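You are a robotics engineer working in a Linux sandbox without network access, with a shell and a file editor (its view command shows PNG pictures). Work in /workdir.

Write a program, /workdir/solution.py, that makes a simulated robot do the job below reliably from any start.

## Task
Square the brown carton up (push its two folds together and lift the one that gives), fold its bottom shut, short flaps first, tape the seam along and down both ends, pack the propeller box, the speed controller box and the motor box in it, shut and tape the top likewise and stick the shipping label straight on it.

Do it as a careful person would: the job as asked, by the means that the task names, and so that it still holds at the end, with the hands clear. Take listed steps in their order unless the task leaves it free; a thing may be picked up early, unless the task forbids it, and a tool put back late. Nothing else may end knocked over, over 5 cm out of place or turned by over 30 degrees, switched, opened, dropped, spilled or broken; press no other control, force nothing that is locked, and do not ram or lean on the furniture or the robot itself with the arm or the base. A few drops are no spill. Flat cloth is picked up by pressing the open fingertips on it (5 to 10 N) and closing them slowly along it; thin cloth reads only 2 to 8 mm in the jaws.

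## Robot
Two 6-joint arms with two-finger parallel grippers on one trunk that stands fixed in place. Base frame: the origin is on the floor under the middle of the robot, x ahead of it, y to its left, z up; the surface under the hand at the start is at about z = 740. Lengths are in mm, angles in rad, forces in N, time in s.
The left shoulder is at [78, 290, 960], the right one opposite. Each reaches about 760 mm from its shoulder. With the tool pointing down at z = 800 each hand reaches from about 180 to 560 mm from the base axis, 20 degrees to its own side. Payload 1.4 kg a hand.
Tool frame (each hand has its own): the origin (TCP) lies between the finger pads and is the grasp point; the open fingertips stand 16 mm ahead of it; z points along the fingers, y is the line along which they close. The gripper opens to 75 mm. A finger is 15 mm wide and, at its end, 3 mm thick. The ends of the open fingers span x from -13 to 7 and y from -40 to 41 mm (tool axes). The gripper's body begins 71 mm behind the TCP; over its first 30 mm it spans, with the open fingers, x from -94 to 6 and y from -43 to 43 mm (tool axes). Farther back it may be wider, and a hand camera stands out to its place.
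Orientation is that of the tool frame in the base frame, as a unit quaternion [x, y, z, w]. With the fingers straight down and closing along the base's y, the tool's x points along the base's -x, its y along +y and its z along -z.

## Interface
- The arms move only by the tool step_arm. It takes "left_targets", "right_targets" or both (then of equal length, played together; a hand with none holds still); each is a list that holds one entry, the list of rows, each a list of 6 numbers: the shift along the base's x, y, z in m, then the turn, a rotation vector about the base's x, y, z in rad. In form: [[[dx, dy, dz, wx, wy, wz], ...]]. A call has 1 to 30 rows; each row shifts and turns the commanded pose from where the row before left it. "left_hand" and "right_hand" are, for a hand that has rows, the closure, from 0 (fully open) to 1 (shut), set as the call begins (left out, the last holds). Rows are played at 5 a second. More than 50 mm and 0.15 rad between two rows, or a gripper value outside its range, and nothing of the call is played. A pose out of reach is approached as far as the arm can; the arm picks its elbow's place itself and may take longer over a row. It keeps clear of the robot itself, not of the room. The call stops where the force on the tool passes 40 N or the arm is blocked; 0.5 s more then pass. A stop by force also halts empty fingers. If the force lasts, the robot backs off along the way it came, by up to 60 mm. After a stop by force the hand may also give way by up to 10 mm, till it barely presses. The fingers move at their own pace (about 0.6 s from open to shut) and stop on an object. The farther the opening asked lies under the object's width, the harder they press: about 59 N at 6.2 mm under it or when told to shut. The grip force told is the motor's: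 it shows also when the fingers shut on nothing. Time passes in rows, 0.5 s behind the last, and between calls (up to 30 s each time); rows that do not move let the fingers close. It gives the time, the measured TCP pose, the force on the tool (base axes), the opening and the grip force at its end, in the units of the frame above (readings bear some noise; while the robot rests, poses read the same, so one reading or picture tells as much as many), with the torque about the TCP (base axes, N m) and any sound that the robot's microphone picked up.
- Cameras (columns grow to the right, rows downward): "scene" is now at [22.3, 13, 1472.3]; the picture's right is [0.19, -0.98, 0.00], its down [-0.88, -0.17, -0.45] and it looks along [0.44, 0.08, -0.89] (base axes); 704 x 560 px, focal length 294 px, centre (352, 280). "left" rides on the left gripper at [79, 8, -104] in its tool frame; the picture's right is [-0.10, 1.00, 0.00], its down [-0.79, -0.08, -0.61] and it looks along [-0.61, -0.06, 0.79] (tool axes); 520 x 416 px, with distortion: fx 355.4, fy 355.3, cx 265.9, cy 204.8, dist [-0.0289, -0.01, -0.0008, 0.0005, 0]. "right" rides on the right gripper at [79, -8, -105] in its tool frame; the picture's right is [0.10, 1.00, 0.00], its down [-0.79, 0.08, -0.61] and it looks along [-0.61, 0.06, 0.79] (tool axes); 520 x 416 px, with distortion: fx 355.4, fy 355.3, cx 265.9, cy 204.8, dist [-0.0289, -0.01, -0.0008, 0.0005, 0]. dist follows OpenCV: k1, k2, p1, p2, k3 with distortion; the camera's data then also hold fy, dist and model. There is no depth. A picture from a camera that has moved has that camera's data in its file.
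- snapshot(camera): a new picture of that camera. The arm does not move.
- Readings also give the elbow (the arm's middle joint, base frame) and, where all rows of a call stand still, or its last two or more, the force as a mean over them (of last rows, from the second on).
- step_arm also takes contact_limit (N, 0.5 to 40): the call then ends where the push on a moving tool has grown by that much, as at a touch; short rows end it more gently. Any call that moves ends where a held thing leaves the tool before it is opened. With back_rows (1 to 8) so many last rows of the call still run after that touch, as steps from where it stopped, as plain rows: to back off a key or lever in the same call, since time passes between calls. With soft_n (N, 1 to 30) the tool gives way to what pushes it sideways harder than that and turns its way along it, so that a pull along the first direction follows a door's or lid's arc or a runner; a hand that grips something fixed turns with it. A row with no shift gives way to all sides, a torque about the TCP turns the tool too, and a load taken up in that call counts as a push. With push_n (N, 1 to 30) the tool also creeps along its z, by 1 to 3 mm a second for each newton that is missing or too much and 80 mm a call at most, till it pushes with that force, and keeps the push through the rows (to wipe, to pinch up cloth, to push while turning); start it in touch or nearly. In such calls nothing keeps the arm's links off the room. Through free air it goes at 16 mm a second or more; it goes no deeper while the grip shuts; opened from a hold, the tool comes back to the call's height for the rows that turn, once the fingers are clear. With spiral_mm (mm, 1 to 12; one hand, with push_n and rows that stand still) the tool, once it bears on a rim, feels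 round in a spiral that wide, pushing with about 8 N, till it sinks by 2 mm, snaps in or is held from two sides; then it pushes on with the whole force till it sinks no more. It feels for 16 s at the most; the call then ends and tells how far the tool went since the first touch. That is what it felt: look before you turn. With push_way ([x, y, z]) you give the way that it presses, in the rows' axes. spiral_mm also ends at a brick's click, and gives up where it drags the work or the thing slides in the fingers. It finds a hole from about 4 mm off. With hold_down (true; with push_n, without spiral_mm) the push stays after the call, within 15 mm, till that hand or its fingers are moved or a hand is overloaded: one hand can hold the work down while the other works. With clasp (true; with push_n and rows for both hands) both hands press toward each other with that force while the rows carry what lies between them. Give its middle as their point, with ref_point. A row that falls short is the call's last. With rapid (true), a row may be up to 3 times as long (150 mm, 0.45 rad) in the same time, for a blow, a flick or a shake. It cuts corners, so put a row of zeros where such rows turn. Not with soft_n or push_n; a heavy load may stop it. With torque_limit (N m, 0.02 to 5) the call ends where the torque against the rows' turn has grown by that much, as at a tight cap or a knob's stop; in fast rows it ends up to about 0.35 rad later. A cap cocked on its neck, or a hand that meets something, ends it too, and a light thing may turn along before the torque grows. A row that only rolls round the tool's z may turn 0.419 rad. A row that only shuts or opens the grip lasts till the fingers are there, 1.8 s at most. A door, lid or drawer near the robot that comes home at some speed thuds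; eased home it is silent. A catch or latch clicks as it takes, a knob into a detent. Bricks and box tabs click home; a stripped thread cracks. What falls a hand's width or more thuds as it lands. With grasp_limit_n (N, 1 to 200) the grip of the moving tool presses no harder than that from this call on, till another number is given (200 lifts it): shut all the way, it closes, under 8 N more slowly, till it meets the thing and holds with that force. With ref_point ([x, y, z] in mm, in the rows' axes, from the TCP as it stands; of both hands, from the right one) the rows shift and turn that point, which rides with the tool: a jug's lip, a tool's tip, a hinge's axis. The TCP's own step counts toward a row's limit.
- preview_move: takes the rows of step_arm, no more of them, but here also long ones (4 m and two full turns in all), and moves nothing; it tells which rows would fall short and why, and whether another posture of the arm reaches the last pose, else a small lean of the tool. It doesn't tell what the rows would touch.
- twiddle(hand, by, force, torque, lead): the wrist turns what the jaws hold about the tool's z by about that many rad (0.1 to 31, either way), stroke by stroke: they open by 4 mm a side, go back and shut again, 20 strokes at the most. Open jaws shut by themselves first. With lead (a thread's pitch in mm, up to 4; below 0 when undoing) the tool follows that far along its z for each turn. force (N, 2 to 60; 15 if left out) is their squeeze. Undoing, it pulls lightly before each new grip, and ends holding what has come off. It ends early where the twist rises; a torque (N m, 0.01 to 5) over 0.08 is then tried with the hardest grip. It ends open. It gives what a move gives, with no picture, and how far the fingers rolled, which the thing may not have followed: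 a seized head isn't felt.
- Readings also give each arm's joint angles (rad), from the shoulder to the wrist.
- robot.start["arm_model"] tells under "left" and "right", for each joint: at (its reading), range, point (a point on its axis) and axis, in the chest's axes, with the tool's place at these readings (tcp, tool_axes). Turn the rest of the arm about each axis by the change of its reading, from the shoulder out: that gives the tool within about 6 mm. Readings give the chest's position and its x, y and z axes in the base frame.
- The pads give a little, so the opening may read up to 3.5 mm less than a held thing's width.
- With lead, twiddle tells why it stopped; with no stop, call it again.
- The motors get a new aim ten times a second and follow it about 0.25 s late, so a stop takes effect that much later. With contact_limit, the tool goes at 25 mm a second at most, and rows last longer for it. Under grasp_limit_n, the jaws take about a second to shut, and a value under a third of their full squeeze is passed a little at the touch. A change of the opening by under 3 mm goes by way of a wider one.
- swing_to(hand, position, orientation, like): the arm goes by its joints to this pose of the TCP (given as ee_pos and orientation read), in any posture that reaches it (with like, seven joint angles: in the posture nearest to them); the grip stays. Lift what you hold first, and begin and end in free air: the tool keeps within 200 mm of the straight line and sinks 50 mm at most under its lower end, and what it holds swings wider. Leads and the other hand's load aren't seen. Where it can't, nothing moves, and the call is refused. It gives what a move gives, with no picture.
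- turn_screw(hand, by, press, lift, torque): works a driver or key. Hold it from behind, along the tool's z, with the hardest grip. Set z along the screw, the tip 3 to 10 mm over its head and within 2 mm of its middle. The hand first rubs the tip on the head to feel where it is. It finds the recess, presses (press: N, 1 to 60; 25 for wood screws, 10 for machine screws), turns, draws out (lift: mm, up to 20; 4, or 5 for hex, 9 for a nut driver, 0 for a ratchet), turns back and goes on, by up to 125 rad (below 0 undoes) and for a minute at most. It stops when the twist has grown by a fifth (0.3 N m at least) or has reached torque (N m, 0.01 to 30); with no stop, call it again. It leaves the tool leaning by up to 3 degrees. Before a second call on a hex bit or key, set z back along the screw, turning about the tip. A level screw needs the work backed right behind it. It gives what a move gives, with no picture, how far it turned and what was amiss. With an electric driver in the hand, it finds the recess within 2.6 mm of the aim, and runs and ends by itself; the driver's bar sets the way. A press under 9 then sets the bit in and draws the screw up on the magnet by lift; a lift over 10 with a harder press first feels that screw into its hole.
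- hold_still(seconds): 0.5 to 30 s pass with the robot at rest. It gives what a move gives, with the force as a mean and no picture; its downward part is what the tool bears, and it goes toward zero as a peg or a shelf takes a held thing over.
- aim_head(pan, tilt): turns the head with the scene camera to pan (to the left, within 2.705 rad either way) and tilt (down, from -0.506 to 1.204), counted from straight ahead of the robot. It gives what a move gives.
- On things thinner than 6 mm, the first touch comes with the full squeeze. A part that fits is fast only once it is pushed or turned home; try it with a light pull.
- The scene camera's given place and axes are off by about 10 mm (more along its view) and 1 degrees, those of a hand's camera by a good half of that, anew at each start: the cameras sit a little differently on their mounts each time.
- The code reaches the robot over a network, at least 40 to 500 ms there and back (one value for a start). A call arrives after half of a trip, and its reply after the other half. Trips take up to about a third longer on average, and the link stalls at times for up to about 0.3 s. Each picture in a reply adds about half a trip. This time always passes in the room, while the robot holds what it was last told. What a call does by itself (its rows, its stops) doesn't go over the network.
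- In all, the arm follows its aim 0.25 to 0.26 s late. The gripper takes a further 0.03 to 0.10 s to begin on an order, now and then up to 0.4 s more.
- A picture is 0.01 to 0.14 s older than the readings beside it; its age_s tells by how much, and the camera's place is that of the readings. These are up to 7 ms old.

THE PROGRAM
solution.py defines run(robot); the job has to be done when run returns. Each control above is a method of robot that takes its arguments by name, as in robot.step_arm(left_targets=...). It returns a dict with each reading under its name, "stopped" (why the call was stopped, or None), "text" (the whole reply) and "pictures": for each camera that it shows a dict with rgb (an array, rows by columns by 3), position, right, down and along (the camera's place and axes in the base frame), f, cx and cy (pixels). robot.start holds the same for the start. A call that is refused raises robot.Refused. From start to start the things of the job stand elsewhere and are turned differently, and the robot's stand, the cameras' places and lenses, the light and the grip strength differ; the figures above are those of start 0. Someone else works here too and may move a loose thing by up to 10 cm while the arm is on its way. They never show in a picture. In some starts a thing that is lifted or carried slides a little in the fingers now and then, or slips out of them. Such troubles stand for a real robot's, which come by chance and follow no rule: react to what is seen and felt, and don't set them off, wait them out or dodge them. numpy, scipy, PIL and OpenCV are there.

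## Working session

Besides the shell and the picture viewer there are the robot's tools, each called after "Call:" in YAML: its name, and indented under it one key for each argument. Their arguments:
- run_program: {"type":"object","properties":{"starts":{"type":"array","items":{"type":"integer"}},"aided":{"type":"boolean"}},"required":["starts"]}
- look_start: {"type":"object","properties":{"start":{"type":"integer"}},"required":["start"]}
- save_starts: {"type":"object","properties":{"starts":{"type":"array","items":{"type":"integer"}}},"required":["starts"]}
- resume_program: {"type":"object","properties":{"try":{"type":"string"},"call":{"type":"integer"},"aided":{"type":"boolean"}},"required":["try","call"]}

Start 0 reads:
time: 0.0
left_ee_pos: [299.9, 144.8, 1002.7]
left_orientation: [0.003, 1.0, -0.005, -0.004]
left_ft_force: [-0.5, 0.5, 0.3]
left_moment: [-0.01, 0.04, -0.04]
left_width: 75.0
left_gripper_force: 0.1
left_joint angles: [0.494, 0.201, 0.0, 1.515, 1.426, 1.559, 0.489]
left_elbow: [124.0, 265.1, 1219.0]
right_ee_pos: [321.8, -80.5, 954.1]
right_orientation: [-0.008, 1.0, 0.0, 0.0]
right_ft_force: [-0.6, 1.2, -0.5]
right_moment: [0.0, 0.01, 0.01]
right_width: 75.0
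right_gripper_force: 0.1
right_joint angles: [0.625, 0.407, 0.0, 1.435, 1.299, 1.571, 0.609]
right_elbow: [161.0, -227.0, 1202.0]
chest position: [0.1, -0.0, 959.9]
chest axes: [[1.0, 0.0004, 0.0], [-0.0004, 1.0, 0.0], [0.0, 0.0, 1.0]]
head pan, tilt: [0.188, 1.105]
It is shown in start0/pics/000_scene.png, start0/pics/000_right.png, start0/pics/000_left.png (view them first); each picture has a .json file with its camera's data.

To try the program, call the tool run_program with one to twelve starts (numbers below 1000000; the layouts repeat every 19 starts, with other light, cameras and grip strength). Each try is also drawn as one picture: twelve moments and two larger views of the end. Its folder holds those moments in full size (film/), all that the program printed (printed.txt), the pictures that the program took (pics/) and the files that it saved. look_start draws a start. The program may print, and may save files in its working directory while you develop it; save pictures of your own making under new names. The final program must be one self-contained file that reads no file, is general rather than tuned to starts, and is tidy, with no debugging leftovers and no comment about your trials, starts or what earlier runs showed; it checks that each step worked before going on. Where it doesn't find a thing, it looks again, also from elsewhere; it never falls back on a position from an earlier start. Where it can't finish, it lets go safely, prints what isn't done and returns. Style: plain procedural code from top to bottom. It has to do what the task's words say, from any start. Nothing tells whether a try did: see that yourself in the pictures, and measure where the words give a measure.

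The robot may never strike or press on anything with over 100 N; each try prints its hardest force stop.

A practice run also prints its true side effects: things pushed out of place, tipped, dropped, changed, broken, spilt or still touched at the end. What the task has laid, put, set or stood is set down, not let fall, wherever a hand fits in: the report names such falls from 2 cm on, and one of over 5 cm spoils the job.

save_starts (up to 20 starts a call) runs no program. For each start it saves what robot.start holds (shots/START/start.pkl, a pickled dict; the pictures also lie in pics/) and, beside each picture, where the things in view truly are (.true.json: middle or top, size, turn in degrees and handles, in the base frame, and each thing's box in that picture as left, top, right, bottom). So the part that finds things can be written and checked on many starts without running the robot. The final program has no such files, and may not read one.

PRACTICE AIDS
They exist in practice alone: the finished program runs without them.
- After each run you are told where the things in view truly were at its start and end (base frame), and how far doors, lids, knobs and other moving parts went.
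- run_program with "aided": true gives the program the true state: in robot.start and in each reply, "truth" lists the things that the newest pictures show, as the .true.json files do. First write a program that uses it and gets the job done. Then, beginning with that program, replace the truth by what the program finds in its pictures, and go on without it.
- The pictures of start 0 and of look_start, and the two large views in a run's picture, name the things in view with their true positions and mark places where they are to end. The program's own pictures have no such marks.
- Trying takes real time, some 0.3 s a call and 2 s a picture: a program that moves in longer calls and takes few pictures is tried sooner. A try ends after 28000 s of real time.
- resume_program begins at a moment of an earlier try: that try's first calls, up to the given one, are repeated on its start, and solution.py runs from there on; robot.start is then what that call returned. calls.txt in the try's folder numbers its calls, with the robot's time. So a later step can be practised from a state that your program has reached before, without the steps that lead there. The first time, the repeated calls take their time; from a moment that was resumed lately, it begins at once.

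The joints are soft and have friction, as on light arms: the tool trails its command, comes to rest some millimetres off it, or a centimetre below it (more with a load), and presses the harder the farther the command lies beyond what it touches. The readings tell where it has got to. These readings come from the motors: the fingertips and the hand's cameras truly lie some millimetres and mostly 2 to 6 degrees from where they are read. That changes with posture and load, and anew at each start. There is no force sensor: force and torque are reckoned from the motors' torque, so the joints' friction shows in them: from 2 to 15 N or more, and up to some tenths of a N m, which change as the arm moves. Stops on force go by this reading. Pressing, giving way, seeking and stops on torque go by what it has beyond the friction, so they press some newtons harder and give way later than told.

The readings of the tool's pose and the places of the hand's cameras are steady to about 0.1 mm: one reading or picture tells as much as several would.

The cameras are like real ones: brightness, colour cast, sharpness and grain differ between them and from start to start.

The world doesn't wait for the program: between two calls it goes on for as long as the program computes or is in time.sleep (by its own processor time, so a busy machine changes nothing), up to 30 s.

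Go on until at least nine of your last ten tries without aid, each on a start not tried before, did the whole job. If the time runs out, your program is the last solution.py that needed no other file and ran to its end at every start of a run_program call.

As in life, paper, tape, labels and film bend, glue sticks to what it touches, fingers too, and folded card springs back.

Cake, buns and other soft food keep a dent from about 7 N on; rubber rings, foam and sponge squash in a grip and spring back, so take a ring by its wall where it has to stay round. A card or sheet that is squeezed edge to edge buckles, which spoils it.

```bash
cd /workdir; ls -laR . | head -50; cat start0/pics/*.json; nproc; free -g; python3 -V; pip list 2>/dev/null
```

```text
.:
total 16
drwxr-xr-x  4 agent agent 4096 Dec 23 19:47 .
drwxr-xr-x 22 root  root  4096 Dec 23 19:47 ..
drwxr-xr-x  2 agent agent 4096 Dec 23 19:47 pics
drwxr-xr-x  3 agent agent 4096 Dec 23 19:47 start0

./pics:
total 8
drwxr-xr-x 2 agent agent 4096 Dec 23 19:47 .
drwxr-xr-x 4 agent agent 4096 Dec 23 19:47 ..

./start0:
total 12
drwxr-xr-x 3 agent agent 4096 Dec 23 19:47 .
drwxr-xr-x 4 agent agent 4096 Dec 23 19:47 ..
drwxr-xr-x 2 agent agent 4096 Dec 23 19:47 pics

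./start0/pics:
total 1036
drwxr-xr-x 2 agent agent   4096 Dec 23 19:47 .
drwxr-xr-x 3 agent agent   4096 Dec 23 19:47 ..
-rw-r--r-- 1 agent agent    275 Jan  1  1970 000_left.json
-rw-r--r-- 1 agent agent 267010 Jan  1  1970 000_left.png
-rw-r--r-- 1 agent agent    273 Jan  1  1970 000_right.json
-rw-r--r-- 1 agent agent 263801 Jan  1  1970 000_right.png
-rw-r--r-- 1 agent agent    194 Jan  1  1970 000_scene.json
-rw-r--r-- 1 agent agent 500036 Jan  1  1970 000_scene.png
{"position": [222.0, 154.8, 1107.8], "right": [0.1037, 0.9945, -0.0121], "down": [0.7907, -0.0751, 0.6076], "along": [0.6034, -0.0726, -0.7941], "f": 355.4, "cx": 265.9, "cy": 204.8, "fy": 355.3, "dist": [-0.0289, -0.01, -0.0008, 0.0005, 0], "model": "radial", "age_s": 0.03}{"position": [242.5, -89.4, 1059.8], "right": [-0.1128, 0.9936, 0.0003], "down": [0.7857, 0.089, 0.6122], "along": [0.6083, 0.0692, -0.7907], "f": 355.4, "cx": 265.9, "cy": 204.8, "fy": 355.3, "dist": [-0.0289, -0.01, -0.0008, 0.0005, 0], "model": "radial", "age_s": 0.037}{"position": [22.3, 13.0, 1472.3], "right": [0.1876, -0.9822, 0.0], "down": [-0.8777, -0.1676, -0.4489], "along": [0.4409, 0.0842, -0.8936], "f": 294.1, "cx": 352.0, "cy": 280.0, "age_s": 0.022}2
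               total        used        free      shared  buff/cache   available
Mem:               3           0           3           0           0           3
Swap:              0           0           0
Python 3.13.15
```

View /workdir/start0/pics/000_scene.png

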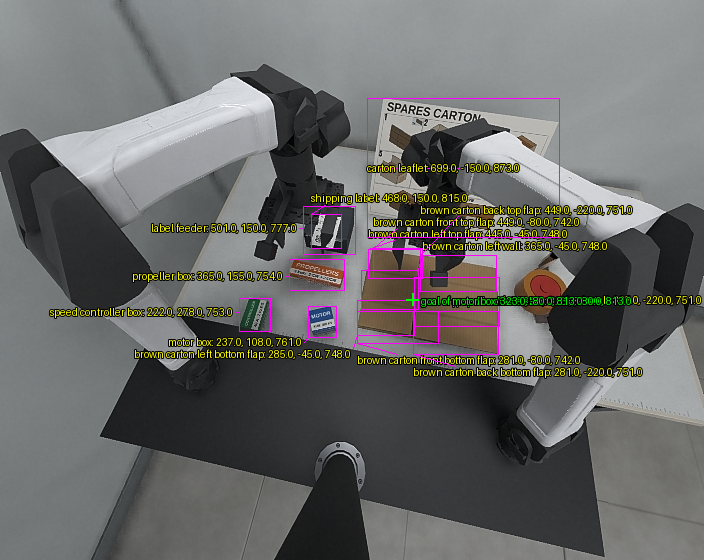

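View /workdir/start0/pics/000_right.png

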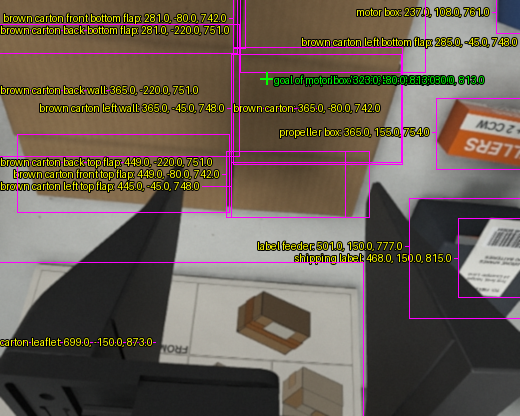

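View /workdir/start0/pics/000_left.png

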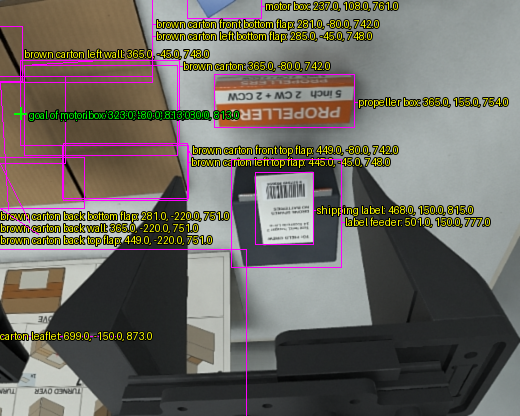

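Call:
save_starts:
  starts: [0,1,2,3,4,5,6,7,8,9,10,11,12,13,14,15,16,17,18]

```text
shots/0: start.pkl, pics/000_scene.true.json, pics/000_right.true.json, pics/000_left.true.json
shots/1: start.pkl, pics/000_scene.true.json, pics/000_right.true.json, pics/000_left.true.json
shots/2: start.pkl, pics/000_scene.true.json, pics/000_right.true.json, pics/000_left.true.json
shots/3: start.pkl, pics/000_scene.true.json, pics/000_right.true.json, pics/000_left.true.json
shots/4: start.pkl, pics/000_scene.true.json, pics/000_right.true.json, pics/000_left.true.json
shots/5: start.pkl, pics/000_scene.true.json, pics/000_right.true.json, pics/000_left.true.json
shots/6: start.pkl, pics/000_scene.true.json, pics/000_right.true.json, pics/000_left.true.json
shots/7: start.pkl, pics/000_scene.true.json, pics/000_right.true.json, pics/000_left.true.json
shots/8: start.pkl, pics/000_scene.true.json, pics/000_right.true.json, pics/000_left.true.json
shots/9: start.pkl, pics/000_scene.true.json, pics/000_right.true.json, pics/000_left.true.json
shots/10: start.pkl, pics/000_scene.true.json, pics/000_right.true.json, pics/000_left.true.json
shots/11: start.pkl, pics/000_scene.true.json, pics/000_right.true.json, pics/000_left.true.json
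shots/12: start.pkl, pics/000_scene.true.json, pics/000_right.true.json, pics/000_left.true.json
shots/13: start.pkl, pics/000_scene.true.json, pics/000_right.true.json, pics/000_left.true.json
shots/14: start.pkl, pics/000_scene.true.json, pics/000_right.true.json, pics/000_left.true.json
shots/15: start.pkl, pics/000_scene.true.json, pics/000_right.true.json, pics/000_left.true.json
shots/16: start.pkl, pics/000_scene.true.json, pics/000_right.true.json, pics/000_left.true.json
shots/17: start.pkl, pics/000_scene.true.json, pics/000_right.true.json, pics/000_left.true.json
shots/18: start.pkl, pics/000_scene.true.json, pics/000_right.true.json, pics/000_left.true.json
```

```bash
cd /workdir; ls -R shots/0; cat shots/0/pics/000_scene.true.json; python3 -c "
import pickle
d=pickle.load(open('shots/0/start.pkl','rb'))
for k,v in d.items():
    if k=='pictures':
        for c,p in v.items(): print(c,{a:(b if a!='rgb' else b.shape) for a,b in p.items()})
    else: print(k,':',v)
"
```

```text
shots/0:
pics
start.pkl

shots/0/pics:
000_left.json
000_left.png
000_left.true.json
000_right.json
000_right.png
000_right.true.json
000_scene.json
000_scene.png
000_scene.true.json
{"time_s": 0.0, "things": [{"name": "brown carton", "centre": [365.0, -80.0, 742.0], "size": [210.0, 96.0, 4.0], "yaw": -90.0, "tilt": 0, "foot_top_z": [740.0, 743.0]}, {"name": "propeller box", "centre": [365.0, 155.0, 754.0], "size": [140.0, 44.0, 28.0], "yaw": -93.0, "tilt": 0, "foot_top_z": [740.0, 768.0], "box": [289, 259, 344, 290]}, {"name": "brown carton inside", "top": [323.0, -80.0, 813.0], "size": [198.0, 128.0], "yaw": -90.0}, {"name": "speed controller box", "centre": [222.0, 278.0, 753.0], "size": [78.0, 50.0, 26.0], "yaw": 2.0, "tilt": 0, "foot_top_z": [740.0, 766.0], "box": [239, 298, 270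, 331]}, {"name": "motor box", "centre": [237.0, 108.0, 761.0], "size": [56.0, 56.0, 42.0], "yaw": -65.0, "tilt": 0, "foot_top_z": [740.0, 782.0], "box": [308, 306, 336, 337]}, {"name": "shipping label", "centre": [468.0, 150.0, 815.0], "size": [60.0, 100.0, 0.0], "yaw": -90.0, "tilt": 0, "foot_top_z": [814.0, 816.0], "box": [311, 214, 341, 248]}, {"name": "brown carton left bottom flap", "centre": [285.0, -45.0, 748.0], "handles": [[258.0, -67.0, 749.0]], "moves": "turns", "axis": [0.0, -1.0, 0.03], "pivot": [321.0, -45.0, 748.0], "now": 0.0, "shut_open": [90.0, 0.0], "box": [357, 300, 414, 335]}, {"name": "brown carton left wall", "centre": [365.0, -45.0, 748.0], "moves": "turns", "axis": [-1.0, 0.0, 0.0], "pivot": [365.0, -115.0, 749.0], "now": 2.0, "shut_open": [90.0, 0.0], "box": [361, 270, 418, 309]}, {"name": "brown carton front bottom flap", "centre": [281.0, -80.0, 742.0], "handles": [[254.0, -46.0, 742.0]], "moves": "turns", "axis": [0.0, 1.0, 0.0], "pivot": [317.0, -80.0, 742.0], "now": 0.0, "shut_open": [90.0, 0.0], "box": [357, 311, 438, 343]}, {"name": "brown carton left top flap", "centre": [445.0, -45.0, 748.0], "handles": [[472.0, -45.0, 748.0]], "moves": "turns", "axis": [0.0, 1.0, -0.03], "pivot": [409.0, -45.0, 748.0], "now": 0.0, "shut_open": [90.0, 0.0], "box": [368, 249, 420, 278]}, {"name": "brown carton front top flap", "centre": [449.0, -80.0, 742.0], "handles": [[476.0, -80.0, 742.0]], "moves": "turns", "axis": [0.0, -1.0, 0.0], "pivot": [413.0, -80.0, 742.0], "now": 0.0, "shut_open": [90.0, 0.0], "box": [373, 248, 422, 278]}, {"name": "brown carton back bottom flap", "centre": [281.0, -220.0, 751.0], "handles": [[254.0, -254.0, 751.0]], "moves": "turns", "axis": [0.0, -1.0, 0.0], "pivot": [317.0, -220.0, 751.0], "now": 0.0, "shut_open": [90.0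, 0.0], "box": [413, 311, 498, 354]}, {"name": "brown carton back wall", "centre": [365.0, -220.0, 751.0], "moves": "turns", "axis": [-1.0, 0.0, 0.0], "pivot": [365.0, -325.0, 749.0], "now": 178.0, "shut_open": [90.0, 0.0], "box": [414, 277, 499, 326]}, {"name": "brown carton back top flap", "centre": [449.0, -220.0, 751.0], "handles": [[476.0, -220.0, 751.0]], "moves": "turns", "axis": [0.0, 1.0, 0.0], "pivot": [413.0, -220.0, 751.0], "now": 0.0, "shut_open": [90.0, 0.0], "box": [420, 255, 496, 291]}, {"name": "label feeder", "centre": [501.0, 150.0, 777.0], "size": [120.0, 118.0, 75.0], "yaw": -90.0, "tilt": 0, "foot_top_z": [740.0, 815.0], "box": [303, 206, 355, 254]}, {"name": "carton leaflet", "centre": [699.0, -150.0, 873.0], "size": [420.0, 193.0, 265.0], "yaw": -90.0, "tilt": 0, "foot_top_z": [740.0, 1005.0], "box": [367, 98, 559, 237]}]}stopped : None
text : time: 0.0
left_ee_pos: [299.9, 144.8, 1002.7]
left_orientation: [0.003, 1.0, -0.005, -0.004]
left_ft_force: [-0.5, 0.5, 0.3]
left_moment: [-0.01, 0.04, -0.04]
left_width: 75.0
left_gripper_force: 0.1
left_joint angles: [0.494, 0.201, 0.0, 1.515, 1.426, 1.559, 0.489]
left_elbow: [124.0, 265.1, 1219.0]
right_ee_pos: [321.8, -80.5, 954.1]
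right_orientation: [-0.008, 1.0, 0.0, 0.0]
right_ft_force: [-0.6, 1.2, -0.5]
right_moment: [0.0, 0.01, 0.01]
right_width: 75.0
right_gripper_force: 0.1
right_joint angles: [0.625, 0.407, 0.0, 1.435, 1.299, 1.571, 0.609]
right_elbow: [161.0, -227.0, 1202.0]
chest position: [0.1, -0.0, 959.9]
chest axes: [[1.0, 0.0004, 0.0], [-0.0004, 1.0, 0.0], [0.0, 0.0, 1.0]]
head pan, tilt: [0.188, 1.105]
time : 0.0
left_ee_pos : [299.9, 144.8, 1002.7]
left_orientation : [0.003, 1.0, -0.005, -0.004]
left_ft_force : [-0.5, 0.5, 0.3]
left_moment : [-0.01, 0.04, -0.04]
left_width : 75.0
left_gripper_force : 0.1
left_joint angles : [0.494, 0.201, 0.0, 1.515, 1.426, 1.559, 0.489]
left_elbow : [124.0, 265.1, 1219.0]
right_ee_pos : [321.8, -80.5, 954.1]
right_orientation : [-0.008, 1.0, 0.0, 0.0]
right_ft_force : [-0.6, 1.2, -0.5]
right_moment : [0.0, 0.01, 0.01]
right_width : 75.0
right_gripper_force : 0.1
right_joint angles : [0.625, 0.407, 0.0, 1.435, 1.299, 1.571, 0.609]
right_elbow : [161.0, -227.0, 1202.0]
chest position : [0.1, -0.0, 959.9]
chest axes : [[1.0, 0.0004, 0.0], [-0.0004, 1.0, 0.0], [0.0, 0.0, 1.0]]
head pan, tilt : [0.188, 1.105]
scene {'position': array([  22.3,   13. , 1472.3]), 'right': array([ 0.1876, -0.9822,  0.    ]), 'down': array([-0.8777, -0.1676, -0.4489]), 'along': array([ 0.4409,  0.0842, -0.8936]), 'f': 294.1, 'cx': 352.0, 'cy': 280.0, 'age_s': 0.022, 'rgb': (560, 704, 3)}
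right {'position': array([ 242.5,  -89.4, 1059.8]), 'right': array([-1.128e-01,  9.936e-01,  3.000e-04]), 'down': array([0.7857, 0.089 , 0.6122]), 'along': array([ 0.6083,  0.0692, -0.7907]), 'f': 355.4, 'cx': 265.9, 'cy': 204.8, 'fy': 355.3, 'dist': array([-0.0289, -0.01  , -0.0008,  0.0005,  0.    ]), 'model': 'radial', 'age_s': 0.037, 'rgb': (416, 520, 3)}
left {'position': array([ 222. ,  154.8, 1107.8]), 'right': array([ 0.1037,  0.9945, -0.0121]), 'down': array([ 0.7907, -0.0751,  0.6076]), 'along': array([ 0.6034, -0.0726, -0.7941]), 'f': 355.4, 'cx': 265.9, 'cy': 204.8, 'fy': 355.3, 'dist': array([-0.0289, -0.01  , -0.0008,  0.0005,  0.    ]), 'model': 'radial', 'age_s': 0.03, 'rgb': (416, 520, 3)}
arm_model : {'left': {'at': [0.49445, 0.20141, 0.0, 1.5146, 1.42628, 1.55788, 0.48834], 'range': [[-2.58309, 3.01942], [-1.53589, 2.05949], [0.0, 0.0], [0.03491, 3.05433], [-1.53589, 1.53589], [0.03491, 3.10669], [-2.05949, 2.05949]], 'point': [[60.0, 300.0, -40.9], [77.6, 290.5, 0.0], [77.6, 290.5, 0.0], [124.1, 265.4, 258.7], [345.1, 146.2, 282.6], [379.8, 127.5, 208.6], [344.8, 145.9, 173.3]], 'axis': [[0.0, 0.0, -1.0], [0.4746, 0.8802, 0.0], [0.0, 0.0, 0.0], [0.4746, 0.8802, 0.0], [0.4746, 0.8802, 0.0], [0.8802, -0.4746, -0.0006], [0.0066, 0.0111, 0.9999]], 'slides': [False, False, False, False, False, False, False], 'tcp': [300.0, 144.7, 42.6], 'tool_axes': [[-1.0, 0.0063, 0.0065], [0.0062, 0.9999, -0.0111], [-0.0066, -0.0111, -0.9999]]}, 'right': {'at': [0.62396, 0.40753, 0.0, 1.43431, 1.2994, 1.57062, 0.60877], 'range': [[-2.58309, 3.01942], [-1.53589, 2.05949], [0.0, 0.0], [0.03491, 3.05433], [-1.53589, 1.53589], [0.03491, 3.10669], [-2.05949, 2.05949]], 'point': [[60.0, -300.0, -40.9], [76.2, -288.3, 0.0], [76.2, -288.3, 0.0], [161.1, -227.2, 242.4], [365.7, -79.9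, 234.6], [397.8, -56.8, 160.6], [365.8, -79.8, 125.3]], 'axis': [[0.0, 0.0, 1.0], [-0.5843, 0.8115, 0.0], [0.0, 0.0, 0.0], [-0.5843, 0.8115, 0.0], [-0.5843, 0.8115, 0.0], [-0.8116, -0.5843, -0.0004], [0.0002, 0.0004, -1.0]], 'slides': [False, False, False, False, False, False, False], 'tcp': [321.8, -80.5, -5.7], 'tool_axes': [[-0.9999, -0.0152, -0.0002], [-0.0152, 0.9999, 0.0004], [0.0002, 0.0004, -1.0]]}}
```

```bash
cd /workdir; python3 -c "
import cv2, numpy as np
ims=[cv2.imread(f'shots/{i}/pics/000_scene.png') for i in range(19)]
ims=[im[60:420,130:680] for im in ims]
ims.append(np.zeros_like(ims[0]))
rows=[np.hstack(ims[i*4:i*4+4]) for i in range(5)]
cv2.imwrite('/tmp/all.png',np.vstack(rows))
im=cv2.imread('shots/0/pics/000_scene.png')
cv2.imwrite('/tmp/z.png',cv2.resize(im[80:400,220:620],None,fx=3.5,fy=3.5,interpolation=cv2.INTER_CUBIC))
"
```

```text
(no output)
```

View /tmp/all.png

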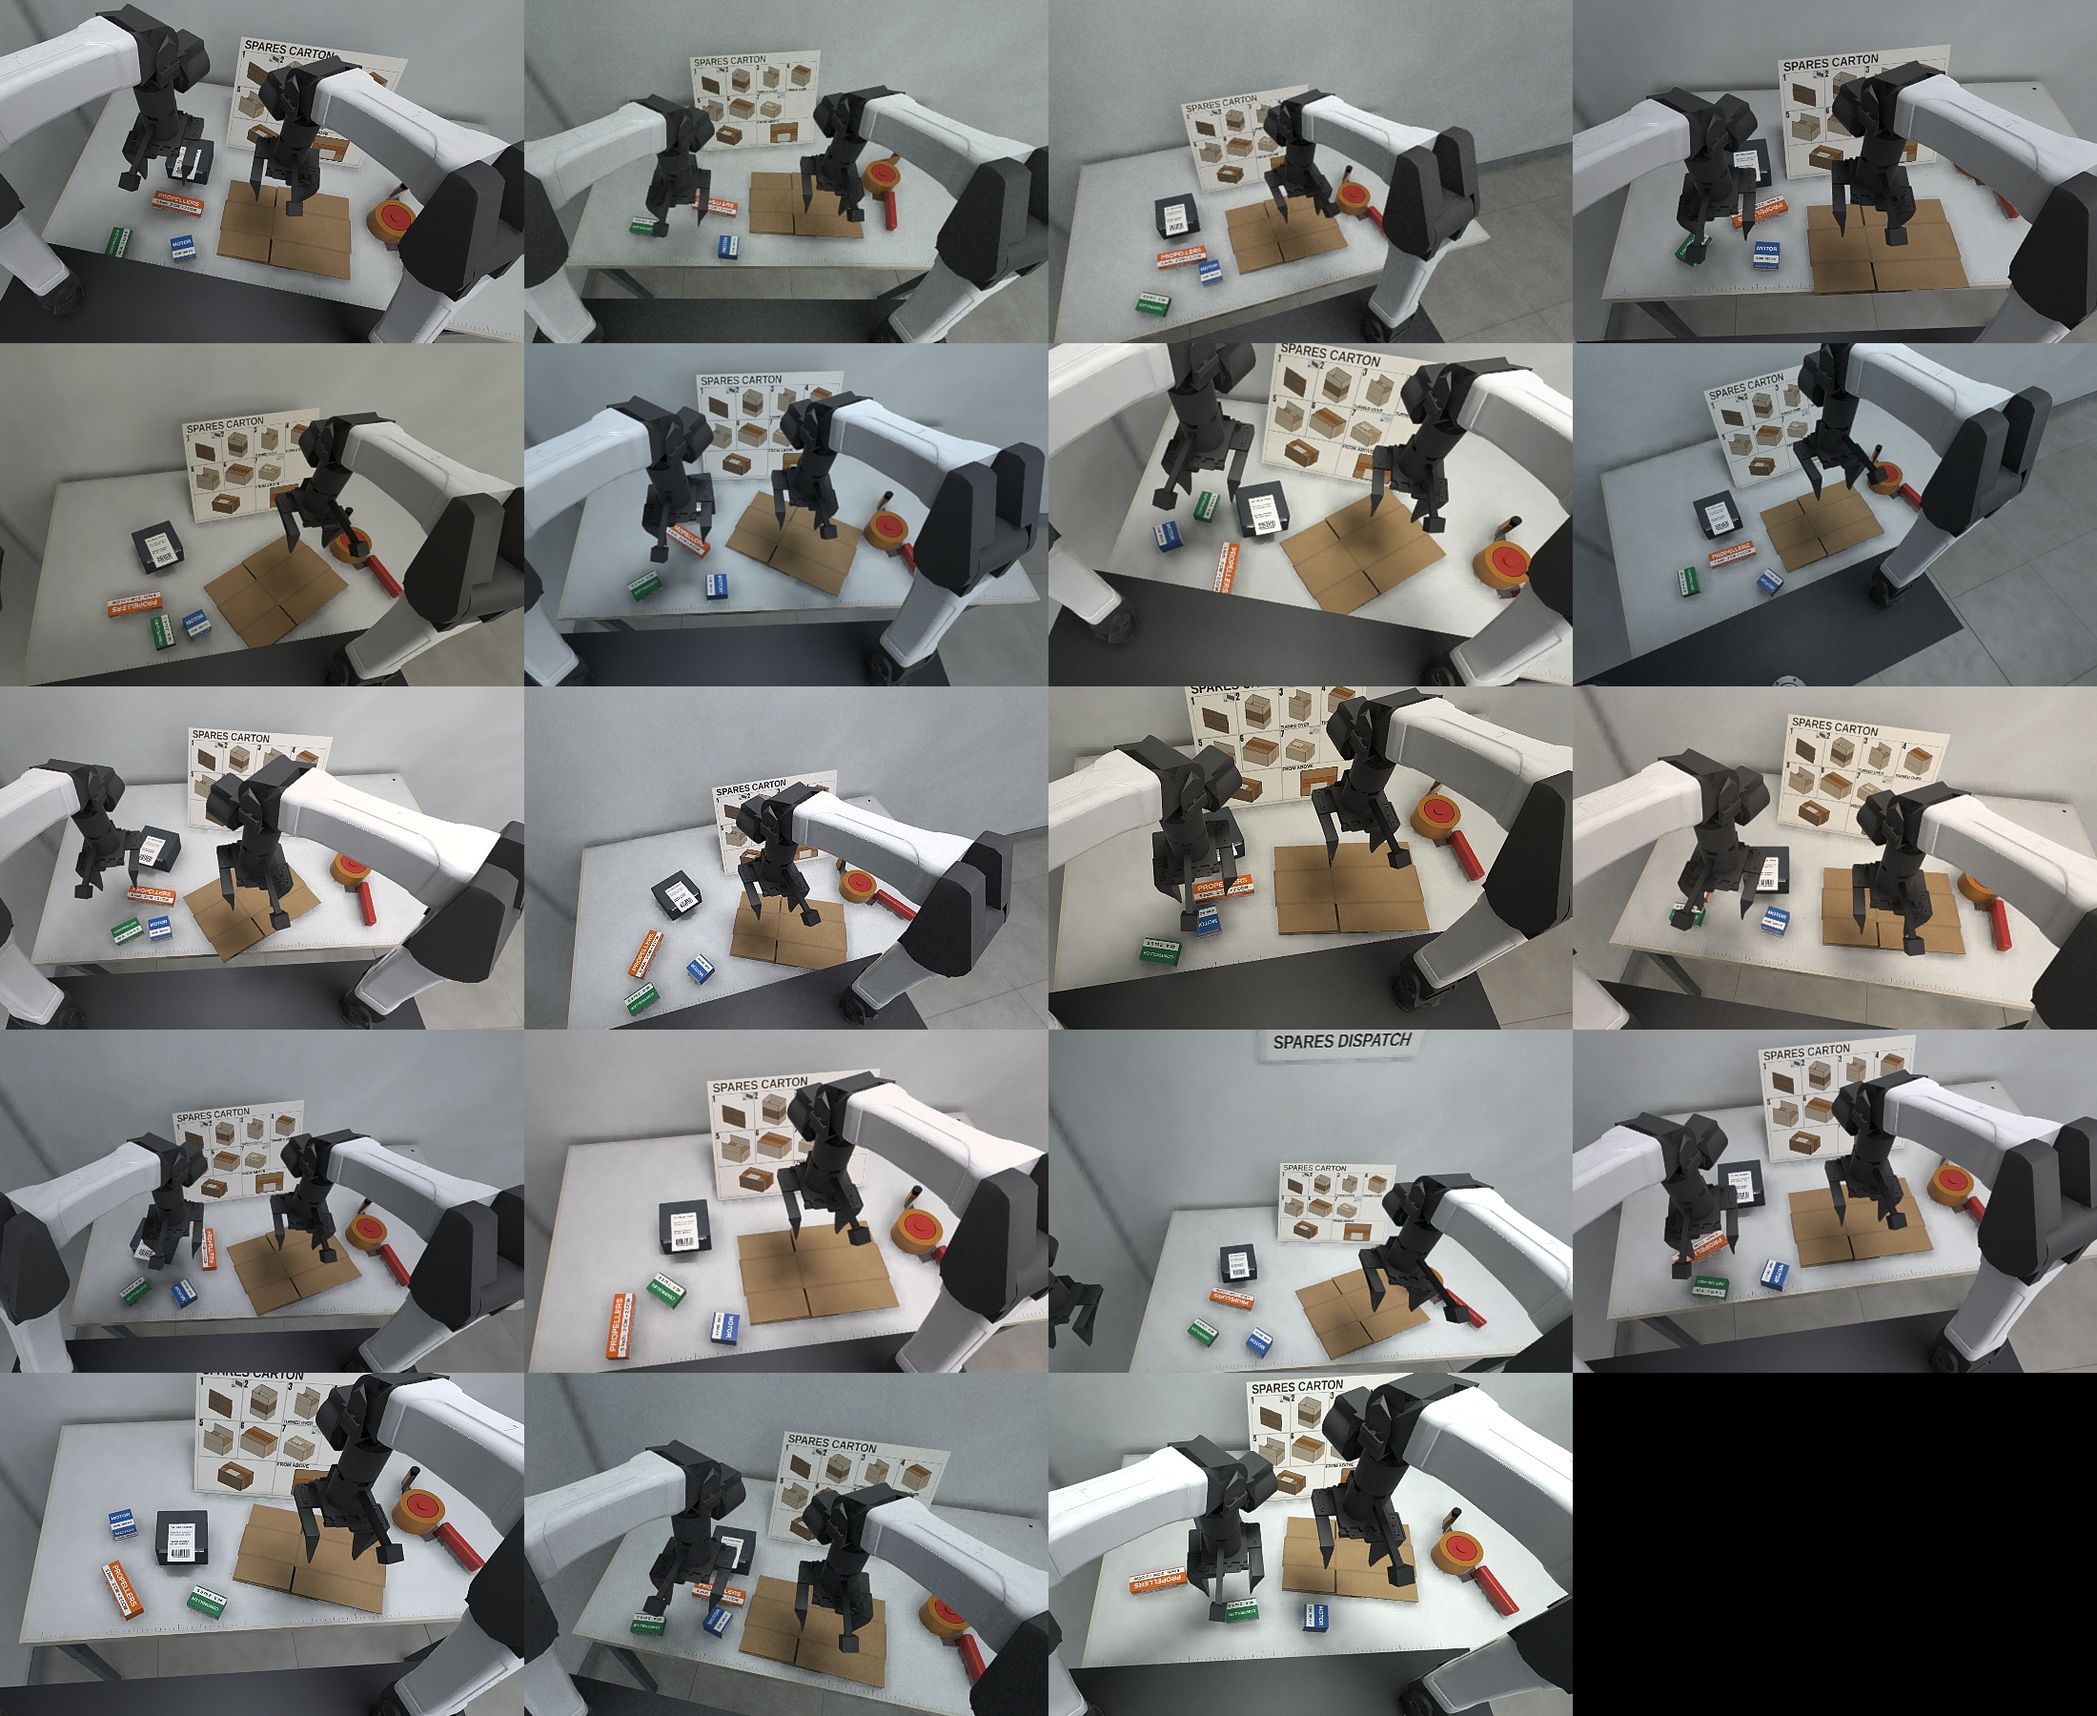

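View /tmp/z.png

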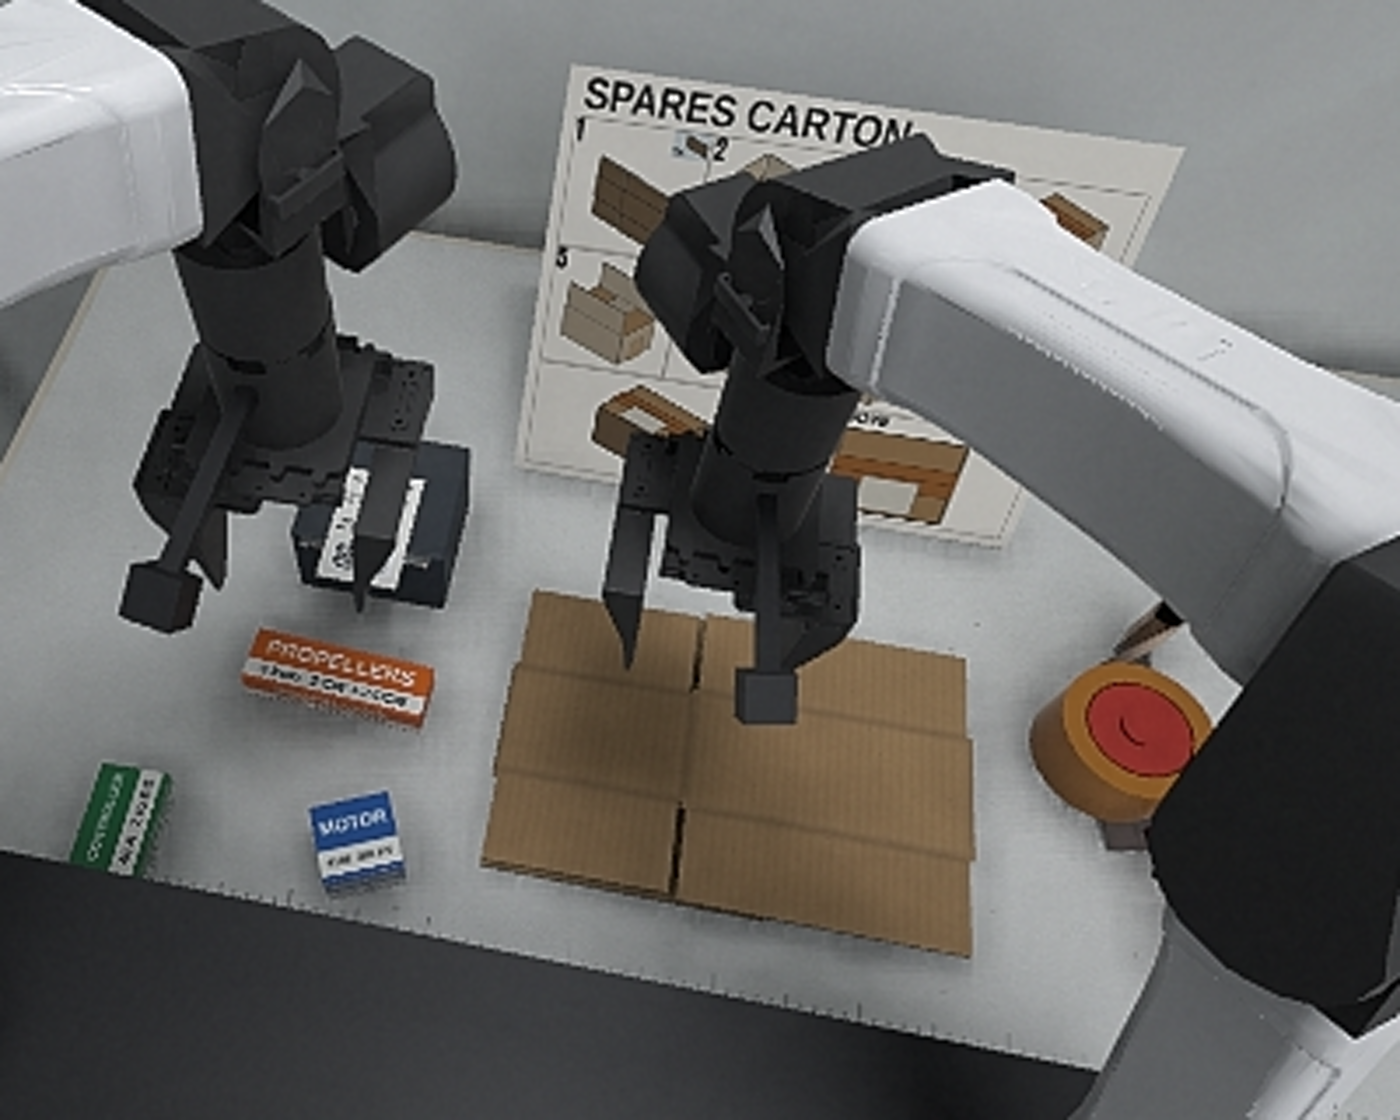

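```bash
cd /workdir; python3 -c "
import json
for i in range(19):
    d=json.load(open(f'shots/{i}/pics/000_scene.true.json'))
    print('--',i)
    for t in d['things']:
        if 'flap' in t['name'] or 'wall' in t['name'] or 'inside' in t['name']: continue
        print('   ',t['name'],t.get('centre'),t.get('size'),t.get('yaw'))
"
```

```text
-- 0
    brown carton [365.0, -80.0, 742.0] [210.0, 96.0, 4.0] -90.0
    propeller box [365.0, 155.0, 754.0] [140.0, 44.0, 28.0] -93.0
    speed controller box [222.0, 278.0, 753.0] [78.0, 50.0, 26.0] 2.0
    motor box [237.0, 108.0, 761.0] [56.0, 56.0, 42.0] -65.0
    shipping label [468.0, 150.0, 815.0] [60.0, 100.0, 0.0] -90.0
    label feeder [501.0, 150.0, 777.0] [120.0, 118.0, 75.0] -90.0
    carton leaflet [699.0, -150.0, 873.0] [420.0, 193.0, 265.0] -90.0
-- 1
    brown carton [496.0, -140.0, 742.0] [210.0, 96.0, 4.0] -93.0
    propeller box [469.0, 75.0, 754.0] [140.0, 44.0, 28.0] -103.0
    speed controller box [396.0, 284.0, 753.0] [78.0, 50.0, 26.0] 81.0
    motor box [327.0, 28.0, 761.0] [56.0, 56.0, 42.0] -6.0
    shipping label [550.0, 207.0, 815.0] [60.0, 100.0, 0.0] -93.0
    label feeder [583.0, 205.0, 777.0] [120.0, 118.0, 75.0] -93.0
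    red tape gun [538.0, -473.0, 769.0] [307.0, 125.0, 58.0] -13.0
-- 2
    propeller box [415.0, 105.0, 754.0] [140.0, 44.0, 28.0] -93.0
    speed controller box [299.0, 194.0, 753.0] [78.0, 50.0, 26.0] 64.0
    motor box [341.0, 30.0, 761.0] [56.0, 56.0, 42.0] -88.0
    shipping label [518.0, 100.0, 815.0] [60.0, 100.0, 0.0] -90.0
    red tape gun [439.0, -491.0, 769.0] [307.0, 125.0, 58.0] 10.0
    label feeder [551.0, 100.0, 777.0] [120.0, 118.0, 75.0] -90.0
    carton leaflet [749.0, -200.0, 873.0] [420.0, 193.0, 265.0] -90.0
-- 3
    brown carton [389.0, -181.0, 742.0] [210.0, 96.0, 4.0] -90.0
    propeller box [486.0, 44.0, 754.0] [140.0, 44.0, 28.0] 111.0
    speed controller box [393.0, 200.0, 753.0] [78.0, 50.0, 26.0] -30.0
    motor box [359.0, 25.0, 761.0] [56.0, 56.0, 42.0] -96.0
    shipping label [587.0, 73.0, 815.0] [60.0, 100.0, 0.0] -83.0
    label feeder [620.0, 76.0, 777.0] [120.0, 118.0, 75.0] -83.0
    carton leaflet [712.0, -230.0, 873.0] [420.0, 193.0, 265.0] -84.0
-- 4
    propeller box [349.0, 124.0, 754.0] [140.0, 44.0, 28.0] 92.0
    speed controller box [263.0, 57.0, 753.0] [78.0, 50.0, 26.0] 8.0
    motor box [263.0, -31.0, 761.0] [56.0, 56.0, 42.0] -71.0
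    shipping label [477.0, 39.0, 815.0] [60.0, 100.0, 0.0] -74.0
    red tape gun [401.0, -543.0, 769.0] [307.0, 125.0, 58.0] 11.0
    carton leaflet [719.0, -277.0, 873.0] [420.0, 193.0, 265.0] -87.0
    label feeder [509.0, 48.0, 777.0] [120.0, 118.0, 75.0] -74.0
-- 5
    brown carton [479.0, -141.0, 742.0] [210.0, 96.0, 4.0] -120.0
    propeller box [445.0, 117.0, 754.0] [140.0, 44.0, 28.0] -127.0
    speed controller box [306.0, 222.0, 753.0] [78.0, 50.0, 26.0] 121.0
    motor box [292.0, 31.0, 761.0] [56.0, 56.0, 42.0] -178.0
    shipping label [554.0, 93.0, 815.0] [60.0, 100.0, 0.0] -84.0
    label feeder [586.0, 96.0, 777.0] [120.0, 118.0, 75.0] -84.0
    red tape gun [413.0, -485.0, 769.0] [307.0, 125.0, 58.0] 13.0
-- 6
    brown carton [322.0, -126.0, 742.0] [210.0, 96.0, 4.0] -50.0
    propeller box [245.0, 144.0, 754.0] [140.0, 44.0, 28.0] -178.0
    speed controller box [414.0, 236.0, 753.0] [78.0, 50.0, 26.0] -4.0
    motor box [306.0, 309.0, 761.0] [56.0, 56.0, 42.0] -148.0
    shipping label [383.0, 74.0, 815.0] [60.0, 100.0, 0.0] -68.0
    label feeder [413.0, 86.0, 777.0] [120.0, 118.0, 75.0] -68.0
    carton leaflet [673.0, -95.0, 873.0] [420.0, 193.0, 265.0] -94.0
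-- 7
    brown carton [365.0, -230.0, 742.0] [210.0, 96.0, 4.0] -90.0
    propeller box [365.0, 5.0, 754.0] [140.0, 44.0, 28.0] -93.0
    speed controller box [335.0, 151.0, 753.0] [78.0, 50.0, 26.0] 175.0
    motor box [234.0, -67.0, 761.0] [56.0, 56.0, 42.0] 27.0
    shipping label [468.0, 0.0, 815.0] [60.0, 100.0, 0.0] -90.0
    label feeder [501.0, 0.0, 777.0] [120.0, 118.0, 75.0] -90.0
    red tape gun [389.0, -591.0, 769.0] [307.0, 125.0, 58.0] 10.0
-- 8
    brown carton [356.0, -70.0, 742.0] [210.0, 96.0, 4.0] -62.0
    propeller box [415.0, 168.0, 754.0] [140.0, 44.0, 28.0] -102.0
    speed controller box [304.0, 232.0, 753.0] [78.0, 50.0, 26.0] -63.0
    motor box [303.0, 137.0, 761.0] [56.0, 56.0, 42.0] -79.0
    shipping label [542.0, 168.0, 815.0] [60.0, 100.0, 0.0] -112.0
    label feeder [572.0, 156.0, 777.0] [120.0, 118.0, 75.0] -112.0
-- 9
    brown carton [361.0, -205.0, 742.0] [210.0, 96.0, 4.0] -115.0
    propeller box [362.0, 176.0, 754.0] [140.0, 44.0, 28.0] -31.0
    speed controller box [236.0, 198.0, 753.0] [78.0, 50.0, 26.0] 112.0
    motor box [272.0, 28.0, 761.0] [56.0, 56.0, 42.0] 32.0
    shipping label [498.0, 42.0, 815.0] [60.0, 100.0, 0.0] -65.0
    label feeder [528.0, 56.0, 777.0] [120.0, 118.0, 75.0] -65.0
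-- 10
    brown carton [347.0, -216.0, 742.0] [210.0, 96.0, 4.0] -97.0
    propeller box [369.0, 12.0, 754.0] [140.0, 44.0, 28.0] -87.0
    speed controller box [240.0, 165.0, 753.0] [78.0, 50.0, 26.0] 73.0
    motor box [291.0, 59.0, 761.0] [56.0, 56.0, 42.0] 96.0
    shipping label [466.0, 9.0, 815.0] [60.0, 100.0, 0.0] -77.0
    label feeder [498.0, 16.0, 777.0] [120.0, 118.0, 75.0] -77.0
    red tape gun [450.0, -567.0, 769.0] [307.0, 125.0, 58.0] 3.0
-- 11
    brown carton [482.0, -124.0, 742.0] [210.0, 96.0, 4.0] -86.0
    propeller box [499.0, 305.0, 754.0] [140.0, 44.0, 28.0] 0.0
    speed controller box [380.0, 321.0, 753.0] [78.0, 50.0, 26.0] 89.0
    motor box [390.0, 92.0, 761.0] [56.0, 56.0, 42.0] -101.0
    shipping label [498.0, 134.0, 815.0] [60.0, 100.0, 0.0] -81.0
    label feeder [530.0, 139.0, 777.0] [120.0, 118.0, 75.0] -81.0
-- 12
    brown carton [376.0, -191.0, 742.0] [210.0, 96.0, 4.0] -72.0
    propeller box [448.0, 3.0, 754.0] [140.0, 44.0, 28.0] -177.0
    speed controller box [314.0, 217.0, 753.0] [78.0, 50.0, 26.0] 131.0
    motor box [298.0, 75.0, 761.0] [56.0, 56.0, 42.0] 31.0
    shipping label [435.0, 175.0, 815.0] [60.0, 100.0, 0.0] -107.0
    label feeder [467.0, 165.0, 777.0] [120.0, 118.0, 75.0] -107.0
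    red tape gun [445.0, -522.0, 769.0] [307.0, 125.0, 58.0] 10.0
-- 13
    brown carton [365.0, -180.0, 742.0] [210.0, 96.0, 4.0] -90.0
    propeller box [278.0, 204.0, 754.0] [140.0, 44.0, 28.0] -5.0
    speed controller box [349.0, 105.0, 753.0] [78.0, 50.0, 26.0] 49.0
    motor box [240.0, -21.0, 761.0] [56.0, 56.0, 42.0] 166.0
    shipping label [468.0, 50.0, 815.0] [60.0, 100.0, 0.0] -90.0
    label feeder [501.0, 50.0, 777.0] [120.0, 118.0, 75.0] -90.0
    carton leaflet [699.0, -250.0, 873.0] [420.0, 193.0, 265.0] -90.0
-- 14
    brown carton [433.0, -275.0, 742.0] [210.0, 96.0, 4.0] -74.0
    propeller box [496.0, 69.0, 754.0] [140.0, 44.0, 28.0] 72.0
    speed controller box [389.0, 152.0, 753.0] [78.0, 50.0, 26.0] 54.0
    motor box [344.0, -13.0, 761.0] [56.0, 56.0, 42.0] 53.0
    shipping label [588.0, 43.0, 815.0] [60.0, 100.0, 0.0] -85.0
    red tape gun [484.0, -592.0, 769.0] [307.0, 125.0, 58.0] 23.0
-- 15
    brown carton [465.0, -180.0, 742.0] [210.0, 96.0, 4.0] -90.0
    propeller box [425.0, 171.0, 754.0] [140.0, 44.0, 28.0] 116.0
    speed controller box [318.0, 147.0, 753.0] [78.0, 50.0, 26.0] -105.0
    motor box [326.0, -11.0, 761.0] [56.0, 56.0, 42.0] 154.0
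    shipping label [568.0, 50.0, 815.0] [60.0, 100.0, 0.0] -90.0
    label feeder [601.0, 50.0, 777.0] [120.0, 118.0, 75.0] -90.0
    red tape gun [489.0, -541.0, 769.0] [307.0, 125.0, 58.0] 10.0
-- 16
    propeller box [390.0, 176.0, 754.0] [140.0, 44.0, 28.0] -154.0
    speed controller box [346.0, -17.0, 753.0] [78.0, 50.0, 26.0] 61.0
    motor box [568.0, 182.0, 761.0] [56.0, 56.0, 42.0] -75.0
    shipping label [471.0, 33.0, 815.0] [60.0, 100.0, 0.0] -92.0
    label feeder [504.0, 32.0, 777.0] [120.0, 118.0, 75.0] -92.0
    carton leaflet [742.0, -222.0, 873.0] [420.0, 193.0, 265.0] -99.0
-- 17
    brown carton [437.0, -37.0, 742.0] [210.0, 96.0, 4.0] -93.0
    propeller box [465.0, 155.0, 754.0] [140.0, 44.0, 28.0] -93.0
    speed controller box [339.0, 308.0, 753.0] [78.0, 50.0, 26.0] 96.0
    motor box [381.0, 136.0, 761.0] [56.0, 56.0, 42.0] -17.0
    shipping label [568.0, 150.0, 815.0] [60.0, 100.0, 0.0] -90.0
    label feeder [601.0, 150.0, 777.0] [120.0, 118.0, 75.0] -90.0
    red tape gun [489.0, -441.0, 769.0] [307.0, 125.0, 58.0] 10.0
-- 18
    brown carton [461.0, -201.0, 742.0] [210.0, 96.0, 4.0] -99.0
    propeller box [397.0, 234.0, 754.0] [140.0, 44.0, 28.0] 100.0
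    speed controller box [304.0, 22.0, 753.0] [78.0, 50.0, 26.0] 97.0
    motor box [273.0, -154.0, 761.0] [56.0, 56.0, 42.0] 173.0
    shipping label [480.0, 58.0, 815.0] [60.0, 100.0, 0.0] -74.0
    label feeder [511.0, 68.0, 777.0] [120.0, 118.0, 75.0] -74.0
```

```bash
mkdir -p /workdir/dev; cd /workdir; cat > dev/lib0.py <<'EOF'
import numpy as np, cv2, json
from scipy.spatial.transform import Rotation as Rot

def Rz(a): return Rot.from_rotvec([0,0,a]).as_matrix()
def Ry(a): return Rot.from_rotvec([0,a,0]).as_matrix()
def Rx(a): return Rot.from_rotvec([a,0,0]).as_matrix()
DOWN=np.diag([-1.,1.,-1.])
d2r=np.pi/180
class S: pass
def init(robot):
    S.robot=robot; S.r=robot.start
    S.cmd={h:pose(h) for h in ('left','right')}
def pose(h):
    return np.array(S.r[h+'_ee_pos'],float), Rot.from_quat(S.r[h+'_orientation']).as_matrix()
def go(h,p,R,step=40,astep=0.13,**kw):
    p0,R0=pose(h)
    d=np.array(p,float)-p0; w=Rot.from_matrix(R@R0.T).as_rotvec()
    n=int(max(1,np.ceil(np.linalg.norm(d)/step),np.ceil(np.linalg.norm(w)/astep)))
    rows=[list(d/n/1000)+list(w/n)]*n
    for i in range(0,n,30):
        S.r=S.robot.step_arm(**{h+'_targets':[rows[i:i+30]]},**kw)
    p1,R1=pose(h)
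    print(h,'to',np.round(p),'got',p1,'aerr',np.round(Rot.from_matrix(R1@R.T).as_rotvec()/d2r,1),S.r['stopped'],S.r[h+'_ft_force'])
def snap(cam,name):
    r=S.robot.snapshot(camera=cam)
    p=r['pictures'][cam]
    cv2.imwrite(name+'.png',p['rgb'][:,:,::-1])
    return p
EOF
cat dev/lib0.py > solution.py; cat >> solution.py <<'EOF'
def run(robot):
    init(robot)
    print(robot.start.keys())
    print(robot.start.get('truth'))
    r=robot.step_arm(left_targets=[[[0,0.03,0,0,0,0]]*5])
    S.r=r
    print(r['text']); print(r.keys(), r['pictures'].keys())
    r=robot.step_arm(left_targets=[[[0,0.0,0,0,0,0]]*2])
    S.r=r
    print(r['text'])
    # leaflet
    go('right',[430,-150,960],Ry(-35*d2r)@DOWN); snap('right','leaf0')
    go('right',[520,-60,960],Ry(-35*d2r)@DOWN); snap('right','leaf1')
    go('right',[520,-250,960],Ry(-35*d2r)@DOWN); snap('right','leaf2')
    go('right',[500,-150,880],Ry(-35*d2r)@DOWN); snap('right','leaf3')
    go('right',[380,-300,950],DOWN)
    go('right',[380,-440,900],Ry(30*d2r)@DOWN); snap('right','gun0')
    go('right',[360,-440,880],DOWN); snap('right','gun1')
    go('right',[400,-380,870],Rz(-60*d2r)@DOWN); snap('right','gun2')
    go('right',[480,-400,850],Rz(-80*d2r)@DOWN); snap('right','gun3')
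    go('right',[480,-480,870],Rz(70*d2r)@DOWN); snap('right','gun4')
    go('right',[380,-480,870],Rz(80*d2r)@DOWN); snap('right','gun5')
    go('left',[420,150,900],DOWN); snap('left','feed0')
    go('left',[380,150,830],Ry(-30*d2r)@DOWN); snap('left','feed1')
    go('left',[380,200,900],DOWN)
    go('left',[470,250,850],Rz(-80*d2r)@Ry(-20*d2r)@DOWN); snap('left','feed2')
    snap('scene','scene')
EOF
```

```text
(no output)
```

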